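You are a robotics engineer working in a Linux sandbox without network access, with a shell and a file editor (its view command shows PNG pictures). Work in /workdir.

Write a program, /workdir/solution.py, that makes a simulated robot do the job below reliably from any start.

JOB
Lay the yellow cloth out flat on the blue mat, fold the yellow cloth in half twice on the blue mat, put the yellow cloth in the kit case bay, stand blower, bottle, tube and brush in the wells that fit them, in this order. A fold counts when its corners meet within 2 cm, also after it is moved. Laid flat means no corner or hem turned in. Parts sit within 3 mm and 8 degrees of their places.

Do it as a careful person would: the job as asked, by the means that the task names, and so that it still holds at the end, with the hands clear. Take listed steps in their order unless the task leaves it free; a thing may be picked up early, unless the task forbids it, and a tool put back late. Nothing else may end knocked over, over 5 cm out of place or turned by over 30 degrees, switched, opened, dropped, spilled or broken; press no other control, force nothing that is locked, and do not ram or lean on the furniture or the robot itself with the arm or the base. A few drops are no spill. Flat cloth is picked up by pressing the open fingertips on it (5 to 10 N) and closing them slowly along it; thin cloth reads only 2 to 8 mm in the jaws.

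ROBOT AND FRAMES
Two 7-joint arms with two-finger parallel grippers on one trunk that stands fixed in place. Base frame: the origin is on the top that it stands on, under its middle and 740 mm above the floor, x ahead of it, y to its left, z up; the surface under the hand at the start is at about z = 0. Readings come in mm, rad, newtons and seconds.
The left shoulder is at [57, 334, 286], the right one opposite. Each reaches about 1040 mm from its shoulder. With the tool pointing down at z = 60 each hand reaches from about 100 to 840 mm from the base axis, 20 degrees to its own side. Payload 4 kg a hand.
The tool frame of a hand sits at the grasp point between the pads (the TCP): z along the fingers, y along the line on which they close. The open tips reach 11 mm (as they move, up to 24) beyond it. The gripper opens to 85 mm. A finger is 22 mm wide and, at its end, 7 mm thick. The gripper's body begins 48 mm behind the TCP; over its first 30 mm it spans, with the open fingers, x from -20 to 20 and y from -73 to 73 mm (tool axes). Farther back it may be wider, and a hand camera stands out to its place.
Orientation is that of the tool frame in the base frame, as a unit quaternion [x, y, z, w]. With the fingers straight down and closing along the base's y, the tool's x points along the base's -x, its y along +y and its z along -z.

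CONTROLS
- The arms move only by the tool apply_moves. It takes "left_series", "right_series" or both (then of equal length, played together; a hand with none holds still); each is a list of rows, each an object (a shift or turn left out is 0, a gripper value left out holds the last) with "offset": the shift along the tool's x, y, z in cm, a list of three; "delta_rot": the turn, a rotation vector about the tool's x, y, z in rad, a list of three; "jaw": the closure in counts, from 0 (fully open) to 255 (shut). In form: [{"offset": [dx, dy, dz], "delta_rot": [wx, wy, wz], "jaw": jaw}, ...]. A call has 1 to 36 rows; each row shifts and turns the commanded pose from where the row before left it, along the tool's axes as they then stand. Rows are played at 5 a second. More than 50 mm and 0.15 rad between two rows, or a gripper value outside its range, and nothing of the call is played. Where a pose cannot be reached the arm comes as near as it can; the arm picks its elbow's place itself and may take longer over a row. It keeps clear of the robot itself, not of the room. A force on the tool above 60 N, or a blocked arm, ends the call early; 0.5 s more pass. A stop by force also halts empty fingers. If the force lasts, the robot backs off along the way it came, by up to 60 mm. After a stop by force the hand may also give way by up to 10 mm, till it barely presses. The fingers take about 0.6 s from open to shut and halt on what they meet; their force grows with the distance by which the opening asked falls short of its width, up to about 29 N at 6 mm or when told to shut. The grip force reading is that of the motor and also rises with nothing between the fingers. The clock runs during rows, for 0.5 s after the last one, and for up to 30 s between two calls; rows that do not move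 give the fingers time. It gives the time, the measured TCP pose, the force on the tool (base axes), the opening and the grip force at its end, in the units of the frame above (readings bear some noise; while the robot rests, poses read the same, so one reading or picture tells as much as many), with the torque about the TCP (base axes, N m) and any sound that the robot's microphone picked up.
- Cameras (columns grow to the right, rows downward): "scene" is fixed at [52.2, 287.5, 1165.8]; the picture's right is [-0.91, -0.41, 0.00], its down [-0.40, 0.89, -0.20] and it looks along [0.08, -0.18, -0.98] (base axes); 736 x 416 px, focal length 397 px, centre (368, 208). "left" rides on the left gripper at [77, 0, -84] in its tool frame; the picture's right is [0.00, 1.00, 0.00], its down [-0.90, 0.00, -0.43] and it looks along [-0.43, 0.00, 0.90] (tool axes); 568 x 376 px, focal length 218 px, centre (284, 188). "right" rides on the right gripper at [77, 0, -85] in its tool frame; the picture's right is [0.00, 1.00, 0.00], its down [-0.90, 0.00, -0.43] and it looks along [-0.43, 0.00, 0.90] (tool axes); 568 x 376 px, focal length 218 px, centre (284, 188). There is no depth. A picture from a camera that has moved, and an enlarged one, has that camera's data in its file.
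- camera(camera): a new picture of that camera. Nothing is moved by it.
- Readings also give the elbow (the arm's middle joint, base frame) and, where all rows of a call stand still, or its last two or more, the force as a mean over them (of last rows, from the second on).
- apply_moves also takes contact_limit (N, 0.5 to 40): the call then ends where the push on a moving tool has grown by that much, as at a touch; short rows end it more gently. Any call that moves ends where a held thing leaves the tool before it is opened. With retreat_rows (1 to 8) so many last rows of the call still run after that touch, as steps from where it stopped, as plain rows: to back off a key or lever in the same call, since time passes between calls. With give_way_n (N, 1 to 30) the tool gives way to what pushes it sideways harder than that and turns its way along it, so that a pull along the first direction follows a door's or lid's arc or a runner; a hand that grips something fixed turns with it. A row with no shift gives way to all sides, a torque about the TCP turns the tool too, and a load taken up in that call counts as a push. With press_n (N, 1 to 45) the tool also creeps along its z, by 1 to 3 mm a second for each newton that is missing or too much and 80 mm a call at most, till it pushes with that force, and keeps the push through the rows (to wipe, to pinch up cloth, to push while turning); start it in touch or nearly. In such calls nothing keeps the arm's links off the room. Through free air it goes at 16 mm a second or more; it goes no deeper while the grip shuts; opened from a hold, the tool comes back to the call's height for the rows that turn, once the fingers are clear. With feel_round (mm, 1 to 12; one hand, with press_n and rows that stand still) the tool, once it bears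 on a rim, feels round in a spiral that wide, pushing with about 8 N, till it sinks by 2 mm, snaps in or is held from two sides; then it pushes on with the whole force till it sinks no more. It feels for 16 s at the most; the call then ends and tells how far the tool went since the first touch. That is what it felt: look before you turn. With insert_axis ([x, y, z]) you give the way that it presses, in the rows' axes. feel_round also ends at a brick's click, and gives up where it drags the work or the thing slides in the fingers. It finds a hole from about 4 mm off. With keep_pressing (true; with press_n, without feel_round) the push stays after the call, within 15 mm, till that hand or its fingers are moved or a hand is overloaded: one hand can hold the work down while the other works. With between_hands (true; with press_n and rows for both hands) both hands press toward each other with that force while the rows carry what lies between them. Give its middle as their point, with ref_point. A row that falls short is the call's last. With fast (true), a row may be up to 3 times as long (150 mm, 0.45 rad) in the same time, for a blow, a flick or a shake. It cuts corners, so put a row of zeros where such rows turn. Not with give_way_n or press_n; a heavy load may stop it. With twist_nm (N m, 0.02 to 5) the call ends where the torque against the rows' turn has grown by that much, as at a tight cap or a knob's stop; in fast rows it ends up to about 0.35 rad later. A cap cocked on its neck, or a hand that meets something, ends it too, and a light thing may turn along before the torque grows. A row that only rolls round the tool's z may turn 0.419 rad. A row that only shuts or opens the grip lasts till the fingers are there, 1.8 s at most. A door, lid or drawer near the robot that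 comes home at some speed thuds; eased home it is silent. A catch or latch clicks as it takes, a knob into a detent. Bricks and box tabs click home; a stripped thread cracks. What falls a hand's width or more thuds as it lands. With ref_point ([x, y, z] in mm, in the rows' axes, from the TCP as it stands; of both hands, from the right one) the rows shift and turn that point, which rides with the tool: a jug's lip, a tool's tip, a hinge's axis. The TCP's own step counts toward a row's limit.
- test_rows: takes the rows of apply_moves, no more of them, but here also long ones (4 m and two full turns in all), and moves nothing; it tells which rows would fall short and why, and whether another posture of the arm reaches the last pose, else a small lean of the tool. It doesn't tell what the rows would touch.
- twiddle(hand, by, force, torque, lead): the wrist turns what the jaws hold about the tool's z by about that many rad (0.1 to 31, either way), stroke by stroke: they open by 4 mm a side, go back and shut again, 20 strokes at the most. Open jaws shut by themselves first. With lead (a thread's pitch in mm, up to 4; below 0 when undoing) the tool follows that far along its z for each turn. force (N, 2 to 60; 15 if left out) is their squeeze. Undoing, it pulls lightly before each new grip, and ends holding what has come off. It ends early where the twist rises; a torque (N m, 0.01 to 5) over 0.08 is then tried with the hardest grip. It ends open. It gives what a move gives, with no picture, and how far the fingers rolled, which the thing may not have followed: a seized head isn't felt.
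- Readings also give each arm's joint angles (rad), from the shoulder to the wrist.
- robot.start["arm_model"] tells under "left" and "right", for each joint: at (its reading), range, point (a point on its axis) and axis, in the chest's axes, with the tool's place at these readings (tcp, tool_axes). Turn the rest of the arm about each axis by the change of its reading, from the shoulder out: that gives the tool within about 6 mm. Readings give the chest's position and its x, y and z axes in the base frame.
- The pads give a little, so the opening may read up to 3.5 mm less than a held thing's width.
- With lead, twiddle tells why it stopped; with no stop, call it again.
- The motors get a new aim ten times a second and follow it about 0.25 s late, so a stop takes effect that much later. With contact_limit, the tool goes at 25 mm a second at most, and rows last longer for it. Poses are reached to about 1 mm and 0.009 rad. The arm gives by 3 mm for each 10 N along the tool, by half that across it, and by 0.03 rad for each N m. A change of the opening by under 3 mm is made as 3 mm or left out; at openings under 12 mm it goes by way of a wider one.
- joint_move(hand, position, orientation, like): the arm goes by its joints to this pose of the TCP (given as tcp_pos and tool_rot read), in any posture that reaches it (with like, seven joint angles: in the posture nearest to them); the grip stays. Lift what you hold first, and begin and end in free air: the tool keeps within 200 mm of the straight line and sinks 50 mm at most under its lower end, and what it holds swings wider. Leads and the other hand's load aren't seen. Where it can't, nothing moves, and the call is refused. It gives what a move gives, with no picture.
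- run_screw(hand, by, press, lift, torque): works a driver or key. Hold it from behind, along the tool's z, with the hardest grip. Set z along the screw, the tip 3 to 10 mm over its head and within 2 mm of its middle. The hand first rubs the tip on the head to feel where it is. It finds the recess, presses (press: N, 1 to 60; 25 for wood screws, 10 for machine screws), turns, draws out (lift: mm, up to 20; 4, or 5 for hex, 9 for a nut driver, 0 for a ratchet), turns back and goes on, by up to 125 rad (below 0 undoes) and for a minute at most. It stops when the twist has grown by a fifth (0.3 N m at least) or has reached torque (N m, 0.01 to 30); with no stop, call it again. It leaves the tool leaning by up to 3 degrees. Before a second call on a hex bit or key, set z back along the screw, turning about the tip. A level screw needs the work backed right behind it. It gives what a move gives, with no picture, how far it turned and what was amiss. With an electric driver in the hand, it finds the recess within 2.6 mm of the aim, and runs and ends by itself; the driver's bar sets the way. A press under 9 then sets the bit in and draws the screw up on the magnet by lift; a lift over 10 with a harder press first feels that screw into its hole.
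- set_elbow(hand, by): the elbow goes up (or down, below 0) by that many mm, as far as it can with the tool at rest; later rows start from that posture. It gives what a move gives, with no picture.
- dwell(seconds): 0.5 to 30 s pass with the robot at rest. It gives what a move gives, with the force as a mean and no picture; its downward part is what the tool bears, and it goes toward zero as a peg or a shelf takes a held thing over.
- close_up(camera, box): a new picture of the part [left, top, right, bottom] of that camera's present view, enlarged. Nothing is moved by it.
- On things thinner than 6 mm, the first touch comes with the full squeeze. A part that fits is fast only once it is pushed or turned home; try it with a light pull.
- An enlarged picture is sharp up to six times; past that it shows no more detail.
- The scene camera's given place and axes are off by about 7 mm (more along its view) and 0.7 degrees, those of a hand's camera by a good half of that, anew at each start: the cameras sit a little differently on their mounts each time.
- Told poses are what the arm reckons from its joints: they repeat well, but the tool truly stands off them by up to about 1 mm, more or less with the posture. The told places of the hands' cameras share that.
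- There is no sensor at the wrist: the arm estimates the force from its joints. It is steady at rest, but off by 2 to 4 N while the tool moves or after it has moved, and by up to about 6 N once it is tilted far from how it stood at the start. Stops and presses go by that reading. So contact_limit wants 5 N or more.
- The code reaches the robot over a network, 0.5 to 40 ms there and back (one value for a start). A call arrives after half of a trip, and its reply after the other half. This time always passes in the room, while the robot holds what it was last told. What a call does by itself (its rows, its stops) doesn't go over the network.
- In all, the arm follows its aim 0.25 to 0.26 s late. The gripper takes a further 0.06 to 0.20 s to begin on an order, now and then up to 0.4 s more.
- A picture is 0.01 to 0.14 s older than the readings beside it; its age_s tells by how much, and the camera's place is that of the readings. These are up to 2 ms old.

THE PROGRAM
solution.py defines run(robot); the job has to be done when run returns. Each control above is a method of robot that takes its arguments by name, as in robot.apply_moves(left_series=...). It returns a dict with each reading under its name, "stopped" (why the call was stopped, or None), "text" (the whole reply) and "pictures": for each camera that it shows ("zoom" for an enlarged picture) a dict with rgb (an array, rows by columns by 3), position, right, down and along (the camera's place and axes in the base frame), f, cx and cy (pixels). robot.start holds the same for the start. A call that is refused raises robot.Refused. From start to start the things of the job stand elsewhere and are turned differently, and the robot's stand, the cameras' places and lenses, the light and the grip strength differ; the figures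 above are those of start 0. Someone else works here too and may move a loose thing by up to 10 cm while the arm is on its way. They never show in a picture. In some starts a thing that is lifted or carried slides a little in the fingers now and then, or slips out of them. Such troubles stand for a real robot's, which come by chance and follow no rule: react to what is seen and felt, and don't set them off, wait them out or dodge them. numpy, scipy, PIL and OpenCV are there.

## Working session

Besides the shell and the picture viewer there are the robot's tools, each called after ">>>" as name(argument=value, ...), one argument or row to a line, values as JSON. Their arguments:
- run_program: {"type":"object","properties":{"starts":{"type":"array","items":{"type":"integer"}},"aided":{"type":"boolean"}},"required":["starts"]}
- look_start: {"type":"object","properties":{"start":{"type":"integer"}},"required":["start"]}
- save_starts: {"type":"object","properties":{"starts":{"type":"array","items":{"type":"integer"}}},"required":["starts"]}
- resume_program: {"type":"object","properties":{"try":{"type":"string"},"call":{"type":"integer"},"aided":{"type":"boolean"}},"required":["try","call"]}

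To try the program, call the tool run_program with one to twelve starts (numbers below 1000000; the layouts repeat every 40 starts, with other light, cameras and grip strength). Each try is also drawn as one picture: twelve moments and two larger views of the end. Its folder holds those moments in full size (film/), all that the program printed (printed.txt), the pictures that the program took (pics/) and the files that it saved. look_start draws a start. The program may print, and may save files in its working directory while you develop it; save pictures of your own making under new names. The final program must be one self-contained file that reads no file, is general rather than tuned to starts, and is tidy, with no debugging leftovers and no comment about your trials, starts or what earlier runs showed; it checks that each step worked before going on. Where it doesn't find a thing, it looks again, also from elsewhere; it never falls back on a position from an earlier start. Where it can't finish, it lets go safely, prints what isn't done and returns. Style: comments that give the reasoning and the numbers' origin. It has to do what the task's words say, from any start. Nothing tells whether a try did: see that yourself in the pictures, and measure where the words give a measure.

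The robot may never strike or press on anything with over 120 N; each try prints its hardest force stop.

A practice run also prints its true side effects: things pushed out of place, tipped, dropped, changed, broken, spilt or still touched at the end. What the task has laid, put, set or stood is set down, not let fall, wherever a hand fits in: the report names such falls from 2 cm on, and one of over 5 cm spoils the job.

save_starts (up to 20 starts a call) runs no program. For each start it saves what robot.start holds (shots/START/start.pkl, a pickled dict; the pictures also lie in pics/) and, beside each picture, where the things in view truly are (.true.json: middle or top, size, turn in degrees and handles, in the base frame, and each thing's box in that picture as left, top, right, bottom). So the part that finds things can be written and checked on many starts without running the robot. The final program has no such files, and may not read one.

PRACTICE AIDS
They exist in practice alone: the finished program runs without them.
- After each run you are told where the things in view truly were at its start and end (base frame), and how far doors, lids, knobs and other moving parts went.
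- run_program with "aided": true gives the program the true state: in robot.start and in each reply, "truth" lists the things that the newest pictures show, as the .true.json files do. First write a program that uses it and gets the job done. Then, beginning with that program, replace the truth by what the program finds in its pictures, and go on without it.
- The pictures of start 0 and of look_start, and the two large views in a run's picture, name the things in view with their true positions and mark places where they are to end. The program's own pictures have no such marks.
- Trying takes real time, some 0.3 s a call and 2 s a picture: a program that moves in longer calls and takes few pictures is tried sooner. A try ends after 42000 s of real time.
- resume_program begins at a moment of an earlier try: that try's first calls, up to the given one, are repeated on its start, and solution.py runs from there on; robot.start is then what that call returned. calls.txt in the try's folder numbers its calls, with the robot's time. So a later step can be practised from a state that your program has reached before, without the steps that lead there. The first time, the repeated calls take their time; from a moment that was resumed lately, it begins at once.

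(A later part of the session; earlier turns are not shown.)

```bash
cd /workdir; cat dev/cloth.py
```

```text
# ---------------------------------------------------------------- handling the cloth

PRESS = 0.8       # the arm gives 3 mm for 10 N: this and the cloth's 1.7 mm press with about 8 N
INSET = 9.0       # of a pinch from the corner: the finger covers it, or it would fold round the finger
SLACK = 3.0       # left between two grips, since taut cloth would be pulled out of one
RIDGE = 1.4, 2.75  # one layer's ridge reads 1.5 to 2.4 in the jaws; less slips out, and more is two layers
EMPTY = 0.25      # shut jaws read 0.0, and 0.7 more for each layer between them
NEAR = 125.0      # the least x for hanging cloth, which then clears the mast's foot
HANG = np.array([350.0, 40.0, 470.0])  # the cloth's diagonal (424) then hangs clear of the case
HANG_YAWS = 135.0 + np.arange(-150, 151, 30)
WATCH = tilted([350, -220, 215], -90, 75)
ASIDE = {"left": tilted([430, 400, 330], 90, 30), "right": tilted([430, -330, 250], -90, 45)}
RIM = 7.0         # of the table's white edge shows beyond the mat
# The held end's way onto the lower one: how far short of it, how high, and the lean of a hand that has it
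# by its faces. A higher arch would lift the lower half; under a lower one the crease has to roll, and drags it.
ARCH = ((110, 118, 8), (62, 100, 18), (30, 62, 24), (10, 28, 28), (0, 12, 28))
LOOP = 7.0                # of the lower half goes into the crease's loop when it is trailed down
TRAIL = 228.0             # how far the lower end trails behind hands that are 120 high
NARROW = 0.75 * CLOTH     # tells a folded side from a whole one
OPEN = 0.87 * CLOTH ** 2  # with this area no more than corners and hems are turned in
LEANS = sorted(itertools.product((0, 5, -5, 10, -10, 15, -15, 20, -20, 28, 35), repeat=2), key=np.linalg.norm)
HEAP, FLAT, STRIP, PACKET, STOWED = range(5)
# How far an end is to overhang the table. A finger needs 6 mm to lift it from below, also of a layer
# that ends short; a lone hem droops beyond 15, and layers stiffen each other.
OVERHANG = {STRIP: 14.0, PACKET: 19.0}


def holding(point, yaw, lean):
    """The pose that has the shut fingertips' middle at this point."""
    pose = Pose(point, yaw, lean)
    return pose.moved(-tip_reach(0) * pose.axes[:, 2])


def tips_at(point, yaw, tilt):
    """The pose with the shut fingertips' middle above this point, and their lowest edge at its height."""
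    return holding(point + HALF_FINGER * abs(np.sin(np.radians(tilt))) * UP, yaw, tilt * heading(yaw))


def tips_of(pose):
    return pose.pos + tip_reach(0) * pose.axes[:, 2]


def eased(hand, pose):
    """The pose, leant about its fingertips as little as it takes to be in reach."""
    away = unit((pose.wrist - SHOULDER[hand])[:2])
    options = (holding(tips_of(pose), pose.yaw, pose.lean + way * more * away) for more in range(0, 41, 4) for way in (1, -1))
    return next((option for option in options if in_reach(hand, option)), pose)


def abreast(middle, span, z, lean, turn=0.0):
    """Both hands side by side, closing along the bearing turn and leaning that way.
    So close together, they have their cameras on the outer sides and lean apart."""
    ahead, aside = heading(turn), heading(turn + 90)
    return {hand: eased(hand, holding(at_height(middle + SIDE[hand] * span / 2 * aside, z), turn + 270 * SIDE[hand],
                                      lean * ahead + 5 * SIDE[hand] * aside)) for hand in HANDS}


def opened_back(poses, opening):
    """The same hands, opened so that their far fingertips stay where they are."""
    return {hand: pose.moved((tip_reach(0) - tip_reach(opening)) * pose.axes[:, 2]
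                             - opening / 2 * np.sign(pose.axes[0, 1]) * pose.axes[:, 1])
            for hand, pose in poses.items()}


def shifted(poses, xy=(0, 0), z=0.0):
    return {hand: pose.moved(at_height(xy, z)) for hand, pose in poses.items()}


def span_of(poses):
    return tips_of(poses["left"]) - tips_of(poses["right"])


def spaced(poses, by):
    """Both hands' poses, this much further apart."""
    return {hand: pose.moved(SIDE[hand] * by / 2 * unit(span_of(poses))) for hand, pose in poses.items()}


@dataclass(frozen=True, eq=False)
class Mark:
    """A point of a hem at which a hand is to pinch it. The fingers shut across the hem,
    the outer one from 3 on the cloth; narrower pinches often push up no ridge."""
    rim: np.ndarray
    inward: np.ndarray
    opening: float = 31.0

    @property
    def depth(self):
        return self.opening + 3

    @property
    def point(self):
        """Where the fingertips meet."""
        return at_height(self.rim + self.depth * self.inward, 0)

    @property
    def slide(self):
        """How far the hand slides while it shuts: the inner finger stays put, so the cloth isn't dragged."""
        return self.opening / 2 * self.inward


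class CreaseMark(Mark):
    """Here the fingers shut along the hem, wholly on the cloth, and push up the start of a crease."""
    depth, slide = HALF_FINGER + 5, np.zeros(2)


def edge_marks(edge):
    return [Mark(rim, edge.inward) for rim in (edge.start + INSET * edge.along, edge.end - INSET * edge.along)]


@dataclass(frozen=True)
class Way:
    """Both hands' poses from a pinch to its release, and the mark that each one takes."""
    cost: float
    poses: list
    marks: dict


def cheapest(ways):
    return min(filter(None, ways), key=lambda way: way.cost, default=None)


class Cloth:
    """Lays the cloth out, folds it and puts it into the bay. It looks before each step and
    goes on from the state that it sees, so a step that failed is made good."""

    def __init__(self, site):
        self.site, self.arms = site, site.arms
        self.stage, self.tries, self.spreads, self.swept = HEAP, 0, 0, False
        self.held = 0  # the bearing that the hem faces by which it was last laid
        self.random = np.random.default_rng(1)

    @property
    def middle(self):
        """Where the flat cloth is to lie: 18 inside the mat's far edge and 45 from the case."""
        return np.array([self.site.far - 18, self.site.case.outline()[:, 1].min() - 45]) - CLOTH / 2

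    @property
    def brink(self):
        """The x of the table's far edge."""
        return self.site.far + RIM

    @property
    def overhang(self):
        return OVERHANG[self.stage]

    def floor(self, xy):
        return CASE_FLOOR if self.site.case.in_bay(xy) else 0.0

    def look(self):
        """Finds the cloth and checks on the case from afar, then takes the outline from four sides."""
        site = self.site
        site.travel({**site.lookout(self.middle[1], (380, 380)), "left": site.over_case()})
        whole = [site.eyes.look(hand) for hand in HANDS]
        site.follow_case(whole[0])
        rough = Outline(whole, (10, site.right), (site.far + 50, site.case.centre[1] + 140))
        low, high = rough.line.min(axis=0) - 30, rough.line.max(axis=0) + 30
        box, views = box_round((low + high) / 2, (high - low) / 2, 0, 20), []
        for reaches in ((380, 480), (480, 380)):
            site.travel(site.lookout(np.clip(rough.middle[1], -150, 220), reaches))
            views += [site.eyes.look(hand, box) for hand in HANDS]
        outline = Outline(views, low, high, self.floor(rough.middle) + 1)
        if DEBUG: dump(outline, self)
        return outline

    def stage_of(self, outline):
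        """What the outline shows. A heap can look like a fold, so it counts one step on at the most."""
        lengths = np.array(sorted(outline.side_pairs, key=sum))
        stray = max(outline.stray(edge) for edge in outline.sides)
        beyond = outline.line[:, 0].max() - self.site.far

        def sized(short, long):
            return all(low < length < high for pair, (low, high) in zip(lengths, (short, long)) for length in pair)

        # A fold whose corners miss by some mm leaves the cloth wider than its half by half of that.
        whole, half = (CLOTH - 17, CLOTH + 14), (CLOTH / 2 - 14, CLOTH / 2 + 11)
        packet = sized(half, half) and stray < 14
        stages = {STOWED: packet and self.site.case.in_bay(outline.line, -2), PACKET: packet and not self.site.case.in_bay(outline.middle),
                  STRIP: sized(half, whole) and stray < 14,
                  FLAT: sized(whole, whole) and stray < 14.5 and beyond < 4 and not outline.ears and outline.area > 0.96 * CLOTH ** 2}
        log('sides', R0(lengths), round(stray, 1), len(outline.ears), round(outline.area / CLOTH ** 2, 3), round(beyond))
        return max((stage for stage, seen in stages.items() if seen and beyond < RIM + 32 and stage <= self.stage + 1), default=HEAP)

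    # ------------------------------------------------------------ pinching

    def has_room(self, hand, pose, opening, margin=8.0):
        return in_reach(hand, pose) and self.site.clearance(hand_balls(pose, opening)) > margin

    @staticmethod
    def pressed(poses, opening, slide):
        """Where the hands press on the mat with open fingers if, on shutting, they are to slide to these poses."""
        return shifted(poses, -np.asarray(slide), tip_reach(opening) - tip_reach(0) - PRESS)

    def pinch(self, poses, opening, slide=(0, 0)):
        """Presses the fingertips on the cloth, shuts them and lifts them just off it. Returns the jaws' openings."""
        start = self.pressed(poses, opening, slide)
        self.arms.go(Step(shifted(start, z=13), speed=120), Step(start, speed=30), Step(rows=1),
                     Step(shifted(poses, z=-PRESS), dict.fromkeys(poses, 0), rows=7), Step(rows=2),
                     Step(shifted(poses, z=6), speed=30), Step(rows=1))
        log('pinch', [self.arms.width(h) for h in poses])
        return {hand: self.arms.width(hand) for hand in poses}

    def unpinch(self, poses, opening, slide=(0, 0)):
        """Undoes a pinch: the fingertips press on the cloth and draw its ridge flat as they open."""
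        end = self.pressed(poses, opening + 3, slide)
        self.arms.go(Step(shifted(poses, z=-PRESS), speed=30), Step(end, dict.fromkeys(poses, opening + 3), rows=7),
                     Step(rows=1), Step(shifted(end, z=9), speed=30), Step(shifted(end, z=70)))

    def pair_way(self, marks, stations):
        """The best way for both hands through these pairs of points, closing across the line between them.
        They lean along it as little as it takes to have reach and room. None if no way does."""
        ways, opening = [], marks[0].opening + 4
        for first, *cameras in itertools.product((0, 1), (0, 180), (0, 180)):
            ends = {"left": first, "right": 1 - first}
            turns = np.unwrap([bearing(pair[first] - pair[1 - first]) for pair in stations], period=360)
            if np.abs(wrap(turns - 90)).max() > 112:  # the arms would cross
                continue
            yaws, apart = {}, {}
            for hand, camera in zip(HANDS, cameras):
                halfway = Pose(stations[len(turns) // 2][ends[hand]], turns.mean() + camera)
                yaws[hand] = turns - turns.mean() + unwound(hand, halfway).yaw
                apart[hand] = SIDE[hand] * (-1 if camera else 1)

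            def poses_at(index, leans):
                return {hand: tips_at(stations[index][ends[hand]], yaws[hand][index], apart[hand] * lean)
                        for hand, lean in zip(HANDS, leans)}

            def fits(poses):
                return (all(self.has_room(hand, pose, opening) for hand, pose in poses.items())
                        and hands_gap(poses, opening) > 4 and arms_gap(poses) > 10)

            take = next((leans for leans in LEANS if fits(poses_at(0, leans)) and fits(shifted(poses_at(0, leans), -marks[0].slide))), None)
            lay = take and next((leans for leans in LEANS if fits(poses_at(-1, leans))), None)
            for start, end in ((take, take), (take, lay)) if lay else ():
                poses = [{hand: eased(hand, pose) for hand, pose in poses_at(index, leans).items()}
                         for index, leans in enumerate(np.linspace(start, end, len(stations)))]
                if all(fits(pair) for pair in poses):
                    turning = sum(abs(yaws[hand][0] - self.arms.aim[hand].yaw) for hand in HANDS) / 40
                    ways.append(Way(np.abs([start, end]).sum() + np.ptp(turns) / 6 + turning, poses,
                                    {hand: marks[index] for hand, index in ends.items()}))
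                    break
        return cheapest(ways)

    def trailing_way(self, marks, lead, hang, end, outward, run):
        """The way to lift the cloth by these marks till it hangs free, and to trail it down for the length
        of run till the hands are at either side of end. What faced the bearing lead then faces outward."""
        points, back, swing = np.array([mark.point for mark in marks]), -heading(outward), wrap(outward - lead)
        start, end = points.mean(axis=0), at_height(end, self.floor(end))

        def station(middle, share):
            return middle + turned(points - start, share * swing)

        # The hands rise over the cloth's middle, so that it isn't dragged.
        up = at_height(start[:2] + 0.45 * hang * np.mean([mark.inward for mark in marks], axis=0), hang + CASE_TOP)
        up[0] = max(up[0], NEAR)
        top = end + at_height(run * back, hang + CASE_TOP - end[2])
        stations = [points, station(start + [0.1, 0.1, 0.3] * (up - start), 0)]
        stations += [station(up + share * (top - up), share) for share in np.linspace(0, 1, int(abs(swing) / 25) + 3)]
        # The lower hem is either brushed along the mat before it lies down, or drawn in over the table's
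        # edge, which catches what is tucked under and turns it out.
        down = ((0, hang - 70), (55, hang - 95), (150, 0.42 * hang)) if outward else ((0, hang), (40, hang - 14), (0.42 * hang, 0.72 * hang))
        # The flap beyond the pinch comes down straight, or it would catch on the mat and tuck under.
        stations += [station(end + at_height((run - gone) * back, z), 1) for gone, z in down + (
            (run - 14, 30), (run - 17, 11), (run - 14, 3), (run, 0))]
        return self.pair_way(marks, stations)

    def get_ready(self, ready, opening, onward):
        """Brings the open hands to these poses. Returns whether they can go on from there through the further ones."""
        for limit in (30, 10):
            self.site.unwind(limit)
            self.site.travel(ready, opening)
            if self.arms.can_follow(onward):
                return True
        return False

    def take(self, outline, way):
        """Pinches one layer of the cloth at the way's marks, after a last look from just above; more widely if a hand
        gets no ridge. Returns the way's further poses, spaced to suit the grips, and the opening that the pinch
        began with; None if the hands can't go there or took hold badly."""
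        marks, shifts = way.marks, {}
        if not self.get_ready(shifted(way.poses[0], -marks["left"].slide, 70), marks["left"].opening, way.poses):
            return None
        log('way', round(way.cost), [(round(p.yaw), round(p.lean @ heading(p.yaw))) for q in (way.poses[0], way.poses[-1]) for p in q.values()])
< truncated lines 283-517 >
...ward, 36) for side in sides], wrap(90 - lead)
            points = np.array([mark.point for mark in marks])
            start = points.mean(axis=0)
            up, top = np.array([end[0], min(start[1], -30), hang + CASE_TOP]), at_height(end - (0, 240), hang + CASE_TOP)
            stations = [points, points + 0.6 * hang * UP]
            stations += [up + share * (top - up) + turned(points - start, share * swing) for share in np.linspace(0, 1, int(abs(swing) / 25) + 3)]
            stations += [at_height(end - (0, back), z) + turned(points - start, swing)
                         for back, z in ((240, hang), (240 - 0.3 * hang, 0.76 * hang), (30, 25), (8, 8), (0, 1.6))]
            if abs(swing) < 125:
                ways.append(self.pair_way(marks, stations))
        return cheapest(ways)

    def fold_once(self, outline):
        """Lifted along its middle, the cloth hangs with its halves face to face, and is trailed down so.
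        Its corners aren't touched, so they stay flat. Returns whether the hands could take it."""
        for way in sorted(filter(None, (self.crease_way(outline, across) for across in (0, 90))), key=lambda way: way.cost):
            path, _ = self.take(outline, way) or (None, None)
            if path:
                self.arms.go(*(Step(poses, speed=130) for poses in path[:-5]), Step(rows=4),
                             *(Step(poses, speed=speed) for poses, speed in zip(path[-5:], (100, 110, 140, 70, 40))))
                if DEBUG: both(self.site, 'laid', [])
                # The ridge stands up between the fingers, so the rear ones push it over.
                self.arms.go(Step(shifted(path[-1], (0, 9)), dict.fromkeys(HANDS, 18), rows=3), Step(rows=1),
                             Step(shifted(path[-1], (0, 28), 7), speed=40), Step(shifted(path[-1], (0, 30), 80)))
                return True
        return False

    def corner_seen(self, hand, guess):
        """Where that hand's camera shows the far corner on its side; None unless near guess."""
        ahead, aside = heading(0), SIDE[hand] * heading(90)
        view = self.site.eyes.look(hand, box_round(guess, 70, 0, 5))
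        steps, lanes = np.arange(50, -50, -0.5), np.arange(-8, 9, 4)[:, None, None]

        def yellow(spots):
            return view.sample(view.colours["yellow"], at_height(spots, 2)) > 0.5

        def first_yellow(start, way):
            return np.median(steps[np.argmax(yellow(start + lanes * left_of(way) + steps[:, None] * way), axis=1)])

        out = first_yellow(guess - 55 * aside, ahead)
        over = first_yellow(guess + (out - 20) * ahead, aside)
        out = first_yellow(guess + (over - 20) * aside, ahead)
        corner = guess + out * ahead + over * aside
        log('corner', hand, R0(corner))
        if DEBUG: keep_view(view, guess, ahead, aside)
        return corner if max(abs(out), abs(over)) < 49 and yellow(corner[None] - 10 * (ahead + aside)).all() else None

    def end_seen(self, guesses):
        """Both corners of the far end; None unless it lies straight and has its whole width."""
        seen = {hand: self.corner_seen(hand, guesses[hand]) for hand in HANDS}
        if any(corner is None for corner in seen.values()):
            return None
        line = seen["left"] - seen["right"]
        return seen if abs((line - guesses["left"] + guesses["right"])[1]) < 18 and abs(line[0]) < 27 else None

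    def faces_brink(self, end):
        """Whether this end of the folded cloth lies so that both hands can take it at the table's far edge."""
        return abs(wrap(bearing(-end.inward))) < 12 and end.length < NARROW and abs(end.middle[1]) < 90

    def drag_to_brink(self, end):
        """A strip buckles when it is pushed lengthwise. So it is drawn by a ridge of its top layer, and the crease takes the other along."""
        start = abreast(end.middle + 80 * end.inward, end.length - 30, 0, 0, wrap(bearing(-end.inward)))
        there = abreast((self.brink + self.overhang - 80, end.middle[1]), end.length - 30, 0, 0)
        self.site.travel(shifted(start, z=70), 34)
        held = min(self.pinch(start, 34).values()) > EMPTY
        if held:
            self.arms.go(Step(shifted(there, z=5), speed=40), Step(rows=1))
        self.unpinch(there if held else start, 34)
        if DEBUG: both(self.site, 'dragged', [])
        if not held:
            raise Trouble("the strip wasn't pinched up")

    def push_to_brink(self, end, crease):
        """A packet is short enough to be pushed by its crease, with the sides of the open fingers. The crease
        gives by about 8 mm, so a packet that lies askew is pushed with the fingers askew the other way."""
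        by, lie = self.brink + self.overhang + 8 - end.middle[0], wrap(bearing(crease.inward))
        last = lie - 2 * wrap(bearing(-end.inward))

        def behind(gap, z, turn):
            return {"left": Pose(at_height(crease.middle - (gap + HALF_FINGER, 0), z + tip_reach(JAW_MAX)), 180 + turn)}

        self.site.travel({"right": ASIDE["right"], **behind(20, 70, lie)})
        self.arms.go(Step(behind(20, 12, lie), speed=100), Step(behind(20, 1.5, lie), speed=30), Step(behind(-by, 1.5, last), speed=35),
                     Step(rows=1), Step(behind(8 - by, 1.5, last), speed=40), Step(behind(8 - by, 80, last)))
        if DEBUG: both(self.site, 'pushed', ['left'])

    def short_of_brink(self, end):
        return min(end.start[0], end.end[0]) < self.brink + self.overhang / 2

    def take_overhang(self, end, onward):
        """A pinch from above takes only the top layer, and leaves the hem bent. So the end that overhangs the table is
        taken by its faces: the far fingers lift it from below, and the near ones shut on it. onward gives the poses
        that are to follow, for the hands' span. Returns the y of their middle, that span and each grip's depth."""
        y, span = end.middle[1], end.length - 2 * HALF_FINGER

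        def under(out, z, opening=JAW_MAX):
            return opened_back(abreast((self.brink + out, y), span, z, 30), opening)

        if not self.get_ready(under(32, 70), JAW_MAX, [under(32, -22), under(4, -3)] + onward(span)):
            raise Trouble("the hands can't carry the cloth from the table's edge")
        seen = self.end_seen({hand: np.array([self.brink + self.overhang, y + SIDE[hand] * end.length / 2]) for hand in HANDS})
        if DEBUG: both(self.site, 'ready')
        if seen is None or min(corner[0] for corner in seen.values()) < self.brink + self.overhang / 3:
            raise Trouble("the cloth's end doesn't overhang the table")
        y, span = (seen["left"][1] + seen["right"][1]) / 2, seen["left"][1] - seen["right"][1] - 2 * HALF_FINGER
        # The end sticks to the far pad, which rises along its arc about the table's edge. A stiff crease would slip back under
        # that fingertip, so it stays below the top till the near one is just over the cloth; then the near one keeps its height.
        shutting = [Step(under(3.5, 6 - min(opening, 18) / 2, opening), dict.fromkeys(HANDS, opening))
                    for opening in (70, 55, 42, 30, 23, 18, 13, 8, 4, 0)]
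        self.arms.go(Step(under(32, -22), speed=90), Step(under(8, -22), speed=40), Step(under(3.5, -3), speed=30),
                     Step(rows=1), *shutting, Step(rows=2))
        if DEBUG: both(self.site, 'shut', [])
        if min(self.arms.width(hand) for hand in HANDS) < EMPTY:
            self.arms.go(Step(under(3, 5, 30), dict.fromkeys(HANDS, 30), rows=3), Step(under(38, 5, 30), speed=40), Step(under(38, 70, 30)))
            raise Trouble("the cloth's end wasn't taken by its faces")
        return y, span - 2, {hand: max(seen[hand][0] - self.brink, self.overhang - 3) + 6 for hand in HANDS}  # the far finger draws some in as it rises

    def land(self, span, depths, seen):
        """Brings the held end down on the lower one, whose corners were seen. The arch may drag those along, so the
        hands look again before they come down. The far fingers then lie between the halves, and are drawn out level."""
        def follow(stations, speed):
            y = (seen["left"][1] + seen["right"][1]) / 2
            path = [{hand: abreast((seen[hand][0] - depths[hand] - short, y), span, z, lean)[hand] for hand in HANDS}
                    for short, z, lean in stations]
            self.arms.go(*(Step(poses, speed=speed) for poses in path), Step(rows=2))
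            return path[-1]

        log('depths', R0(list(depths.values())))
        follow(ARCH[:3], 80)
        for _ in range(3):
            if DEBUG: both(self.site, 'close', [])
            before, seen = seen, self.end_seen(seen) or seen
            if max(seen[hand][0] - before[hand][0] for hand in HANDS) < 3:
                break
            follow(ARCH[2:3], 40)
        poses = opened_back(follow(ARCH[3:], 50), 18)
        if DEBUG: both(self.site, 'landed', [])
        out = max(depths.values()) + 3
        self.arms.go(Step(poses, dict.fromkeys(HANDS, 18), rows=3), Step(rows=1), Step(shifted(poses, (out, 0)), speed=35),
                     Step(shifted(poses, (out + 20, 0), 30), speed=60), Step(shifted(poses, (out + 20, 0), 70)))
        if DEBUG: both(self.site, 'released')

    def fold_again(self, outline):
        """Hangs the strip from its far end, trails half of it down, and brings the held end back onto the lower one.
        The strip is drawn in over the table's edge like a tablecloth, which keeps its lower end straight."""
        end, home = outline.side(0), self.site.far - 16

        def trailing(span):
            return [abreast((home - gone, 0), span, z, 0) for gone, z in ((-78, CLOTH + 3), (-78, 170), (-13, 140), (TRAIL, 120))]

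        if self.short_of_brink(end):
            self.drag_to_brink(end)
        y, span, depths = self.take_overhang(end, trailing)
        self.arms.go(Step(abreast((self.brink - 5, y), span, 60, 20), speed=80), Step(abreast((self.brink - 10, y), span, 200, 5), speed=130),
                     Step(abreast((self.brink - 10, y), span, CLOTH + 3, 0), speed=130))
        planned = {hand: np.array([home, SIDE[hand] * (span / 2 + HALF_FINGER + 1)]) for hand in HANDS}
        first, *others = trailing(span)
        for _ in range(3):
            self.arms.go(Step(first, speed=130), Step(rows=5), *(Step(poses, speed=100) for poses in others), Step(rows=3))
            if DEBUG: both(self.site, 'half')
            seen = self.end_seen(planned)
            more = seen and max(corner[0] - home for corner in seen.values())
            if seen and more > 8:
                self.arms.go(Step(shifted(self.arms.aim, (-more, 0)), speed=60), Step(rows=2))
                seen = self.end_seen(planned)
            if seen and min(corner[0] - home for corner in seen.values()) > -28:  # else the hem is tucked in
                return self.land(span, depths, seen)
        raise Trouble("the lower half didn't come to lie straight")

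    def stow(self, outline):
        """Takes the packet by its free ends, which keeps the corners together, and trails it into the bay, crease
        first. That comes 17 from the bay's near wall, which leaves the fingers room at the far one."""
        end, turn = outline.side(0), self.site.case.turn
        ahead, grip = heading(turn), self.site.case.place(BAY_MIDDLE + (17 - BAY_HALF[0] + CLOTH / 2 - self.overhang, 0))

        def laying(span):
            return [abreast((self.brink - 70, end.middle[1]), span, 195, 0), abreast(grip - 140 * ahead, span, 195, 0, turn)] + [
                abreast(grip - back * ahead, span, CASE_FLOOR + z, lean, turn)
                for back, z, lean in ((140, 151, 0), (95, 111, 4), (30, 38, 12), (0, 9, 15))]

        if self.short_of_brink(end):
            self.push_to_brink(end, outline.side(180))
        y, span, _ = self.take_overhang(end, laying)
        path = laying(span)
        self.arms.go(Step(abreast((self.brink - 5, y), span, 50, 20), speed=70), Step(abreast((self.brink - 30, y), span, 130, 8), speed=100),
                     *(Step(poses, speed=120) for poses in path[:2]), Step(rows=4),
                     *(Step(poses, speed=speed) for poses, speed in zip(path[2:], (80, 90, 90, 50))), Step(rows=2))
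        if DEBUG: both(self.site, 'laid', [])
        poses = shifted(path[-1], 9 * ahead, tip_reach(18) - tip_reach(0))
        self.arms.go(Step(poses, dict.fromkeys(HANDS, 18), rows=3), Step(rows=1), Step(shifted(poses, 12 * ahead, 6), speed=30),
                     Step({hand: eased(hand, pose) for hand, pose in shifted(poses, 22 * ahead, 70).items()}, speed=60))

    def advance(self, outline):
        """The next step for a cloth in this stage. If it lies wrong for that, or the step keeps failing, it is laid out anew."""
        if self.stage == FLAT and (self.tries < 3 and self.smooth(outline) or self.tries < 5 and self.fold_once(outline)):
            return
        if self.stage in (STRIP, PACKET) and self.tries <= 3 and self.faces_brink(outline.side(0)):
            (self.fold_again if self.stage == STRIP else self.stow)(outline)
        else:
            self.stage = HEAP
            self.flatten(outline)

    def recover(self):
        """After a step that failed: lowers what is still held onto the mat, and frees the hands."""
        arms = self.arms
        holders = [hand for hand in HANDS if arms.jaw[hand] < 5 and arms.width(hand) > EMPTY]
        if holders:
            hand, idle = holders[0], OTHER[holders[0]]
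            arms.move(Step(jaws={idle: 40}, rows=3), Step({idle: arms.aim[idle].raised(50)}, speed=100))
            arms.move(Step({idle: ASIDE[idle]}))
            # It is first lifted clear of the table's edge, over which it would pull itself down.
            yaw, (x, y) = SIDE[hand] * np.clip(SIDE[hand] * arms.aim[hand].yaw, 45, 240), self.middle
            for point in ((x + 40, y, HANG[2]), (x + 110, y, 400), (x - 110, y, 25)):
                step = Step({hand: eased(hand, holding(point, yaw, (0, 0)))}, speed=130)
                if arms.move(step) and arms.winding(hand) > 30 and arms.aim[hand].pos[2] > CRUISE:
                    arms.unwind(hand)
                    arms.move(step)
        self.site.withdraw()

    def finish(self):
        for _ in range(ROUNDS):
            try:
                outline = self.look()
                stage = self.stage_of(outline)
                self.stage, self.tries = stage, self.tries + 1 if stage == self.stage else 1
                log('STAGE', self.stage, SPY.cloth(), SPY.spreadof())
                if DEBUG: SPY.stages.append(self.stage); SPY.check_stop(self)
                if self.stage == STOWED:
                    return
                self.advance(outline)
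            except Trouble as trouble:
                print("Trying again:", trouble)
                self.recover()
        raise Trouble("the cloth didn't come to lie as it should")
```

```bash
cd /workdir; cat dev/core.py; cat dev/survey.py
```

```text
from dataclasses import dataclass, replace
from functools import cached_property
import itertools
import re

import cv2
import numpy as np
from scipy import ndimage
from scipy.optimize import least_squares
from scipy.spatial.distance import cdist
from scipy.spatial.transform import Rotation

# Lengths are in mm and angles in degrees, in the base frame, unless a name says otherwise.

HANDS = ("left", "right")
SIDE = {"left": 1, "right": -1}
OTHER = {"left": "right", "right": "left"}
UP = np.array([0.0, 0.0, 1.0])
TOOL_DOWN = np.diag([-1.0, 1.0, -1.0])
JAW_MAX, HALF_FINGER = 85.0, 11.0
ROW_S, ROW_RAD, CALL_ROWS = 0.2, 0.14, 36  # apply_moves' row time and limits, the turn with a margin
FULL_SPEED = 240.0                         # mm/s: 48 of the 50 mm allowed in a row

# From arm_model: the wrist lies 310 behind the TCP; with these links and the elbow's
# stop at 145 degrees it can be 243 to 735 from the shoulder. A margin is kept at both ends.
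SHOULDER = {hand: np.array([60.0, 330.0 * SIDE[hand], 286.0]) for hand in HANDS}
UPPER_ARM, FOREARM, WRIST_BACK = 421.0, 314.0, 310.0
WRIST_NEAR, WRIST_FAR = 256.0, 712.0
WRIST_BEND, WRIST_ROLL = 110.0, 165.0  # the last two joints stop at 117 and 175


class Trouble(Exception):
    """A step did not work; the message says what was seen or felt."""


def unit(vector):
    return np.asarray(vector, float) / max(np.linalg.norm(vector), 1e-9)


def heading(angle):
    return np.array([np.cos(np.radians(angle)), np.sin(np.radians(angle))])


def bearing(vector):
    return float(np.degrees(np.arctan2(vector[1], vector[0])))


def wrap(angle):
    return (angle + 180.0) % 360.0 - 180.0


def left_of(vector):
    return np.array([-vector[1], vector[0]])


def at_height(xy, z):
    xy = np.asarray(xy, float)[..., :2]
    return np.concatenate([xy, np.full(xy.shape[:-1] + (1,), float(z))], axis=-1)


def tip_reach(opening):
    """How far the tips stand beyond the TCP: an arc through the stated 11 (open) and 24 (shut)."""
    return 24.4 - 57.0 + np.sqrt(57.0 ** 2 - (opening / 2 - 5.0) ** 2)


# ---------------------------------------------------------------- moving the arms


@dataclass(frozen=True, eq=False)
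class Pose:
    """A hand's pose. At yaw 0 it closes along y, with its camera toward the robot; yaw is not
    wrapped, so that a turn never crosses the wrist's stop. lean points where the wrist leans to."""
    pos: np.ndarray
    yaw: float
    lean: np.ndarray = (0.0, 0.0)

    def __post_init__(self):
        object.__setattr__(self, "pos", np.array(self.pos, float))
        object.__setattr__(self, "lean", np.array(self.lean, float))

    @cached_property
    def axes(self):
        lean = Rotation.from_rotvec([-self.lean[1], self.lean[0], 0.0], degrees=True)
        return (lean * Rotation.from_euler("z", self.yaw, degrees=True)).as_matrix() @ TOOL_DOWN

    @property
    def wrist(self):
        return self.pos - WRIST_BACK * self.axes[:, 2]

    def moved(self, shift):
        return replace(self, pos=self.pos + shift)

    def raised(self, by):
        return self.moved([0.0, 0.0, by])

    def toward(self, other, share):
        return Pose(self.pos + share * (other.pos - self.pos), self.yaw + share * (other.yaw - self.yaw),
                    self.lean + share * (other.lean - self.lean))


def tilted(pos, yaw, tilt):
    """A pose tilted about the closing line, with the camera on the upper side."""
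    return Pose(pos, yaw, tilt * heading(yaw))


def middle_yaw(hand, pose):
    """The yaw at which the last joint is at zero: the camera then faces away from the shoulder."""
    return bearing(pose.wrist - SHOULDER[hand]) + 180.0 * SIDE[hand]


def unwound(hand, pose):
    """The same pose, its yaw counted within the wrist's range."""
    middle = middle_yaw(hand, pose)
    return replace(pose, yaw=middle + wrap(pose.yaw - middle))


def forearm(hand, pose):
    """The direction from the elbow, in its highest place, to the wrist."""
    reach = pose.wrist - SHOULDER[hand]
    span = np.linalg.norm(reach)
    share = np.clip((span ** 2 + FOREARM ** 2 - UPPER_ARM ** 2) / (2 * span * FOREARM), -1, 1)
    return share * reach / span - np.sqrt(1 - share ** 2) * unit(UP - reach * reach[2] / span ** 2)


def plain_posture(hand, pose):
    """The seven joint angles at which the arm takes this pose within one upright plane."""
    azimuth, lower, tool = bearing(pose.wrist - SHOULDER[hand]), forearm(hand, pose), pose.axes[:, 2]
    upper, hinge = unit(pose.wrist - FOREARM * lower - SHOULDER[hand]), at_height(heading(azimuth + 90), 0)

    def angle(first, second, axis):
        return np.degrees(np.arctan2(np.linalg.det([first, second, axis]), first @ second))

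    bend, roll = unit(np.cross(lower, tool)), middle_yaw(hand, pose) - pose.yaw
    roll += wrap(angle(bend, -pose.axes[:, 1], tool) - roll)
    return np.array([-SIDE[hand] * azimuth, angle(UP, upper, hinge), 0, angle(upper, lower, hinge),
                     SIDE[hand] * angle(hinge, bend, lower), angle(lower, tool, bend), SIDE[hand] * roll])


def in_reach(hand, pose, roll=WRIST_ROLL):
    """Whether the arm takes this pose in its plain posture, with all joints well within their ranges."""
    return (WRIST_NEAR < np.linalg.norm(pose.wrist - SHOULDER[hand]) < WRIST_FAR
            and bool(np.all(np.abs(plain_posture(hand, pose)[5:]) < (WRIST_BEND, roll))))


def row_between(old, new):
    return {"offset": (old.axes.T @ (new.pos - old.pos) / 10).tolist(),
            "delta_rot": Rotation.from_matrix(old.axes.T @ new.axes).as_rotvec().tolist()}


def hand_balls(pose, opening):
    """The hand and wrist as balls (middles, radii), measured in the other hand's pictures."""
    finger = [(x, side * (opening / 2 + 3.5), tip_reach(opening) - back, 5.5)
              for x in (-6, 6) for back in (5.5, 15, 25, 35) for side in (-1, 1)]
    links = [(0, side * y, z, radius) for side in (-1, 1)
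             for y, z, radius in ((opening / 2 + 14, -20, 17), (opening / 4 + 30, -45, 21), (46, -68, 23))]
    body = [(0, 0, -70, 32), (0, 0, -110, 42), (82, 0, -98, 22), (50, 0, -100, 24), (-34, 0, -98, 27),
            (52, 25, -148, 33), (52, -25, -148, 33)] + [(0, 0, z, 52) for z in range(-160, -320, -50)]
    balls = np.array(finger + links + body, float)
    return pose.pos + balls[:, :3] @ pose.axes.T, balls[:, 3]


def gap_between(first, second):
    """The least gap between two sets of balls."""
    return float(np.min(cdist(first[0], second[0]) - first[1][:, None] - second[1]))


def hands_gap(poses, opening):
    """The gap between the hands. The robot itself holds their points 178 behind the TCP about 131 apart."""
    wrists = [poses[hand].pos - 178 * poses[hand].axes[:, 2] for hand in HANDS]
    return min(np.linalg.norm(wrists[0] - wrists[1]) - 133,
               gap_between(*(hand_balls(poses[hand], opening) for hand in HANDS)))


def arms_gap(poses):
    """The gap between the forearms, which the robot keeps about 140 apart."""
    left, right = (poses[hand].wrist - np.linspace(0, FOREARM, 9)[:, None] * forearm(hand, poses[hand]) for hand in HANDS)
    return cdist(left, right).min() - 140


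def along_way(first, last, pitch=40.0):
    """Both hands' poses along a straight stretch, about pitch mm (or half as many degrees) apart."""
    length = max(max(np.linalg.norm(last[hand].pos - first[hand].pos), 2 * abs(last[hand].yaw - first[hand].yaw))
                 for hand in last)
    return [{**first, **{hand: first[hand].toward(last[hand], share) for hand in last}}
            for share in np.linspace(0, 1, int(length / pitch) + 2)[1:]]


@dataclass
class Step:
    """One straight stretch for one or both hands; the jaws go evenly to their new opening."""
    poses: dict = None
    jaws: dict = None
    speed: float = FULL_SPEED
    rows: int = 1


class Arms:
    """Turns absolute poses into apply_moves' relative rows and keeps the newest readings."""

    def __init__(self, robot):
        self.robot = robot
        self.readings = dict(robot.start)
        self.aim, self.jaw = {}, {}
        for hand in HANDS:
            self.aim[hand] = self.first_pose(hand)
            self.jaw[hand] = self.width(hand)

    def first_pose(self, hand):
        pose = self.measured(hand, 0.0)
        last_joint = np.degrees(self.readings[hand + "_joint angles"][6])
        return self.measured(hand, middle_yaw(hand, pose) - SIDE[hand] * last_joint)

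    def measured(self, hand, near_yaw):
        axes = Rotation.from_quat(self.readings[hand + "_tool_rot"]).as_matrix()
        back = -axes[:, 2]
        lean = unit(back[:2]) * np.degrees(np.arctan2(np.linalg.norm(back[:2]), back[2]))
        upright = Rotation.from_rotvec([lean[1], -lean[0], 0.0], degrees=True).as_matrix() @ axes
        yaw = near_yaw + wrap(bearing(-upright[:, 0]) - near_yaw)
        return Pose(self.readings[hand + "_tcp_pos"], yaw, lean)

    def pose(self, hand):
        return self.measured(hand, self.aim[hand].yaw)

    def width(self, hand):
        return self.readings[hand + "_width"]

    def force(self, hand):
        return np.array(self.readings[hand + "_ft_force"], float)

    def winding(self, hand):
        """How far the first and third joints have wound away from the plain posture."""
        off = np.degrees(self.readings[hand + "_joint angles"]) - plain_posture(hand, self.pose(hand))
        return np.abs(off[[0, 2]]).max()

    def unwind(self, hand):
        """Brings the arm back to its plain posture, if it can. The hand ends where it began."""
        pose = self.pose(hand)
        log('unwind', hand, round(self.winding(hand)))
        try:
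            self.readings.update(self.robot.joint_move(
                hand=hand, position=pose.pos.tolist(), orientation=Rotation.from_matrix(pose.axes).as_quat().tolist(),
                like=np.radians(plain_posture(hand, pose)).tolist()))
        except self.robot.Refused as refusal:
            print("The arm keeps its posture:", refusal)
        self.aim[hand] = self.pose(hand)

    def rows_for(self, steps, hands):
        """The rows of these steps, each with the aims and openings that it leads to."""
        aim, jaw, rows = dict(self.aim), dict(self.jaw), []
        for step in steps:
            first, first_jaw = dict(aim), dict(jaw)
            goal, count = {**aim, **(step.poses or {})}, step.rows
            for hand in hands:
                shift = np.linalg.norm(goal[hand].pos - aim[hand].pos)
                marks = [aim[hand].toward(goal[hand], share).axes for share in np.linspace(0, 1, 5)]
                turn = 4 * max(Rotation.from_matrix(a.T @ b).magnitude() for a, b in zip(marks, marks[1:]))
                count = max(count, int(np.ceil(shift / (step.speed * ROW_S))), int(np.ceil(turn / ROW_RAD)))
            for share in np.arange(1, count + 1) / count:
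                row = {}
                for hand in hands:
                    new = first[hand].toward(goal[hand], share)
                    row[hand], aim[hand] = row_between(aim[hand], new), new
                    if hand in (step.jaws or {}):
                        jaw[hand] = first_jaw[hand] + share * (step.jaws[hand] - first_jaw[hand])
                        row[hand]["jaw"] = int(np.clip(round(255 * (1 - jaw[hand] / JAW_MAX)), 0, 255))
                rows.append((row, dict(aim), dict(jaw)))
        return rows

    def move(self, *steps, **options):
        """Plays the steps. Returns why they ended early, or None."""
        hands = [hand for hand in HANDS if any(hand in {**(s.poses or {}), **(s.jaws or {})} for s in steps)]
        rows = self.rows_for(steps, hands)
        for first in range(0, len(rows), CALL_ROWS):
            part = rows[first:first + CALL_ROWS]
            series = {hand + "_series": [row[hand] for row, *_ in part] for hand in hands}
            reply = self.robot.apply_moves(**series, **options)
            self.readings.update(reply)
            short = next((line for line in reply["text"].splitlines() if "out of reach" in line), None)
            cause = reply["stopped"] or short
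            last = re.search(r"row (\d+)", reply["text"]) if cause else None
            _, self.aim, self.jaw = part[min(int(last.group(1)), len(part)) - 1 if last else -1]
            # Rows add to the robot's own aim, which it resets at a stop or at a joint's end. The readings
            # show that aim, except while the tool presses on something or the hands are held apart.
            apart = hands_gap(self.aim, max(self.jaw.values())) > 0
            for hand in hands:
                seen, aim = self.pose(hand), self.aim[hand]
                astray = (np.linalg.norm(seen.lean - aim.lean) > 1.5
                          or np.linalg.norm(seen.pos - aim.pos) > 1.5 and seen.pos[2] > 75)
                if DEBUG and not cause and (np.linalg.norm(seen.pos - aim.pos) > 4 or np.linalg.norm(seen.lean - aim.lean) > 1): log('OFF', hand, apart, R0(seen.pos - aim.pos, 1), R0(seen.lean - aim.lean, 1))
                if cause or "press_n" in options or astray and apart:
                    self.aim[hand] = seen
            if cause:
                return cause
        return None

    def go(self, *steps, **options):
        """Plays steps that have to run to their end."""
        cause = self.move(*steps, **options)
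        if cause:
            raise Trouble(f"a move ended early: {cause}")

    def settle(self, *steps):
        """Plays steps that end in free air and rests there, so that pictures and readings agree."""
        self.go(*steps, Step(rows=2))
        for hand in steps[-1].poses:
            self.aim[hand] = replace(self.aim[hand], pos=self.pose(hand).pos)

    def can_follow(self, way):
        """Asks the robot whether the hands can go through these poses from where they are."""
        aim, series = dict(self.aim), {hand: [] for hand in HANDS if any(hand in poses for poses in way)}
        for poses in way:
            first, goal = dict(aim), {**aim, **poses}
            count = int(max(abs(goal[hand].yaw - aim[hand].yaw) for hand in series) // 60) + 1
            for share, hand in itertools.product(np.arange(1, count + 1) / count, series):
                new = first[hand].toward(goal[hand], share)
                series[hand].append(row_between(aim[hand], new))
                aim[hand] = new
        try:
            text = self.robot.test_rows(**{hand + "_series": rows for hand, rows in series.items()})["text"]
        except self.robot.Refused:
            return False
        return "every row is in reach" in text and "fall short" not in text
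# ---------------------------------------------------------------- the survey


CRUISE = 190.0  # TCP height at which fingers and camera pass over the tallest thing, the blower (116)
# The mast's foot and the arms' bases, as stacks of balls.
POSTS = (np.array([(x, y, z) for x, y in ((0, 0), (60, 330), (60, -330)) for z in range(0, 200, 30)], float),
         np.repeat([68.0, 55.0, 55.0], 7))


class Site:
    """The robot with what it has learnt of the table: the case, the mat's edges and the cameras' corrections."""

    def __init__(self, robot):
        self.robot = robot
        self.arms = Arms(robot)
        self.eyes = Eyes(robot, self.arms)
        self.case, self.far, self.right = None, None, None
        self.things, self.stood = {}, []  # by name; the names of those that stand in their wells

    def others(self, but):
        return [POSTS] + [thing.balls for name, thing in self.things.items() if name != but]

    def clearance(self, balls, but=None):
        """The least gap between these balls and the case's walls, the robot's posts and the things."""
        middles, radii = balls
        local = self.case.local(middles)
        outside = np.linalg.norm(np.maximum(np.abs(local) - CASE_HALF, 0), axis=1)
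        inside = np.maximum(np.min(BAY_HALF - np.abs(local - BAY_MIDDLE), axis=1), 0)
        walls = np.hypot(outside + inside, np.maximum(middles[:, 2] - CASE_TOP, 0))
        return min(np.min(walls - radii), *(gap_between(balls, other) for other in self.others(but)))

    def over_case(self):
        """A pose from which the left camera has all wells in sight, ahead of its fingers."""
        return tilted([370, self.case.centre[1] + 125, 390], 90, 25)

    def follow_case(self, view):
        """Checks in a whole view that the case is where it was, and finds it anew if it isn't."""
        empty = [name for name in WELLS if name not in self.stood] or list(WELLS)[-1:]
        wells = measure_wells(view, self.case, empty)
        if len(wells) < min(len(empty), 2):
            case, match = match_case(view, self.case.turn + np.arange(-32, 33, 2))
            log('case anew', R0(case.centre), case.turn, round(match, 2))
            if match > 0.45 and np.abs(case.outline() - self.case.outline()).max() > 6:
                self.move_case(fit_case(case, measure_wells(view, case, empty)))

    def move_case(self, case):
        self.case = case
        self.things.update({name: standing(name, case.well(name), CASE_FLOOR) for name in self.stood})

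    def lookout(self, y, reaches):
        """Poses from which the cameras look down on the mat from either side of y. Each sees 420 mm
        toward the other and 60 the other way, where its fingers begin. From x = 380 on, the
        upper arms lean forward, away from where the first joint winds."""
        return {hand: tilted([x, y + 195 * SIDE[hand], 380], 70 * SIDE[hand], 25) for hand, x in zip(HANDS, reaches)}

    def way_to(self, goal, opening=JAW_MAX):
        """A way through the air to these poses on which the empty hands keep apart; None if there is none."""
        now = self.arms.aim
        goal = {**now, **goal}
        high = {hand: now[hand].raised(max(CRUISE - now[hand].pos[2], 0)) for hand in HANDS}
        over = {hand: goal[hand].raised(max(CRUISE - goal[hand].pos[2], 0)) for hand in HANDS}

        def apart(poses):
            between = (poses["left"].pos - poses["right"].pos) * [1, 1, 0]
            shift = unit(between) * max(380 - np.linalg.norm(between), 0) / 2
            return {hand: poses[hand].moved(SIDE[hand] * shift) for hand in HANDS}

        # At the ends of this line, high over the table, each hand can turn any way.
        free = {hand: Pose([420, 230 * SIDE[hand], 330], high[hand].yaw) for hand in HANDS}
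        detours = [[], [apart(over)], [apart(high)], [apart(high), apart(over)]]
        detours += [[apart(high), {**apart(high), hand: apart(over)[hand]}, apart(over)] for hand in HANDS]
        detours += [[free, {hand: replace(free[hand], yaw=over[hand].yaw) for hand in HANDS}]]
        widest = max(opening, *self.arms.jaw.values())
        least = min(4, hands_gap(high, widest) - 2, hands_gap(over, widest) - 2)
        for detour in detours:
            way = [high, *detour, over, goal]
            passed = [poses for first, last in zip(way, way[1:-1]) for poses in along_way(first, last)]
            if all(hands_gap(poses, widest) > least for poses in passed) and self.arms.can_follow(way):
                return way
        return None

    def unwind(self, limit):
        """Moves close by a shoulder wind that arm's first joint toward its stop. While it is unwound
        the hand may sink by 50 mm, so it is first lifted."""
        wound = [hand for hand in HANDS if self.arms.winding(hand) > limit]
        low = {hand: pose.raised(CRUISE + 50 - pose.pos[2]) for hand, pose in self.arms.aim.items() if pose.pos[2] < CRUISE + 45}
        if wound and low:
            self.arms.move(Step(low), Step(rows=1))
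        for hand in wound:
            self.arms.unwind(hand)

    def travel(self, goal, opening=JAW_MAX):
        for limit in (50, 12):
            self.unwind(limit)
            way = self.way_to(goal, opening)
            if way:
                self.arms.settle(Step(way[0]), *(Step(poses, dict.fromkeys(HANDS, opening)) for poses in way[1:]))
                return
        raise Trouble("no clear way was found for the hands")

    def withdraw(self):
        """Opens the jaws a little wider than they stand, and lifts the hands straight off the table."""
        self.arms.move(Step(jaws={hand: min(self.arms.width(hand) + 20, JAW_MAX) for hand in HANDS}, rows=4))
        self.arms.move(Step({hand: pose.raised(max(CRUISE - pose.pos[2], 0)) for hand, pose in self.arms.aim.items()}, speed=100))

    def find_case(self):
        for x, y in ((420, 60), (380, 160), (460, -40)):
            self.travel({hand: tilted([x, y + 140 * SIDE[hand], 330], 30 * SIDE[hand], 25) for hand in HANDS})
            views = [self.eyes.look(camera) for camera in self.eyes.mounts]
            case, match = max((match_case(view) for view in views), key=lambda result: result[1])
            if match > 0.6:
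                return case, views
        raise Trouble("the kit case wasn't found")

    def survey(self):
        """Sees the wells and the mat's edges with each hand turned several ways, which shows up the
        errors of its camera's mount: they turn with the hand, and the table doesn't."""
        case, views = self.find_case()
        strip = case.place(STRIP_MIDDLE)

        def over(dx, dy, z, yaw, tilt):
            return tilted(at_height(strip + [dx, dy], z), yaw, tilt)

        views += [self.eyes.look(camera, case.strip_box()) for camera in self.eyes.mounts]
        aside = tilted([430, strip[1] + 200, 400], 90, 25)
        for left, right, near in ((over(60, 60, 230, 75, 25), over(100, -520, 300, -100, 25), "left"),
                                  (over(50, 40, 300, 170, 12), over(100, -480, 300, -175, 15), "left"),
                                  (aside, over(20, -100, 190, -85, 30), "right"),
                                  (aside, over(70, -100, 190, -25, 10), "right")):
            self.unwind(50)
            self.arms.settle(Step({"left": left, "right": right}))
            views += [self.eyes.look(near, case.strip_box()), self.eyes.look(near)]
            if near == "left":
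                views.append(self.eyes.look("right"))
        self.case, self.far, self.right = calibrate(self.eyes, views, case)
```

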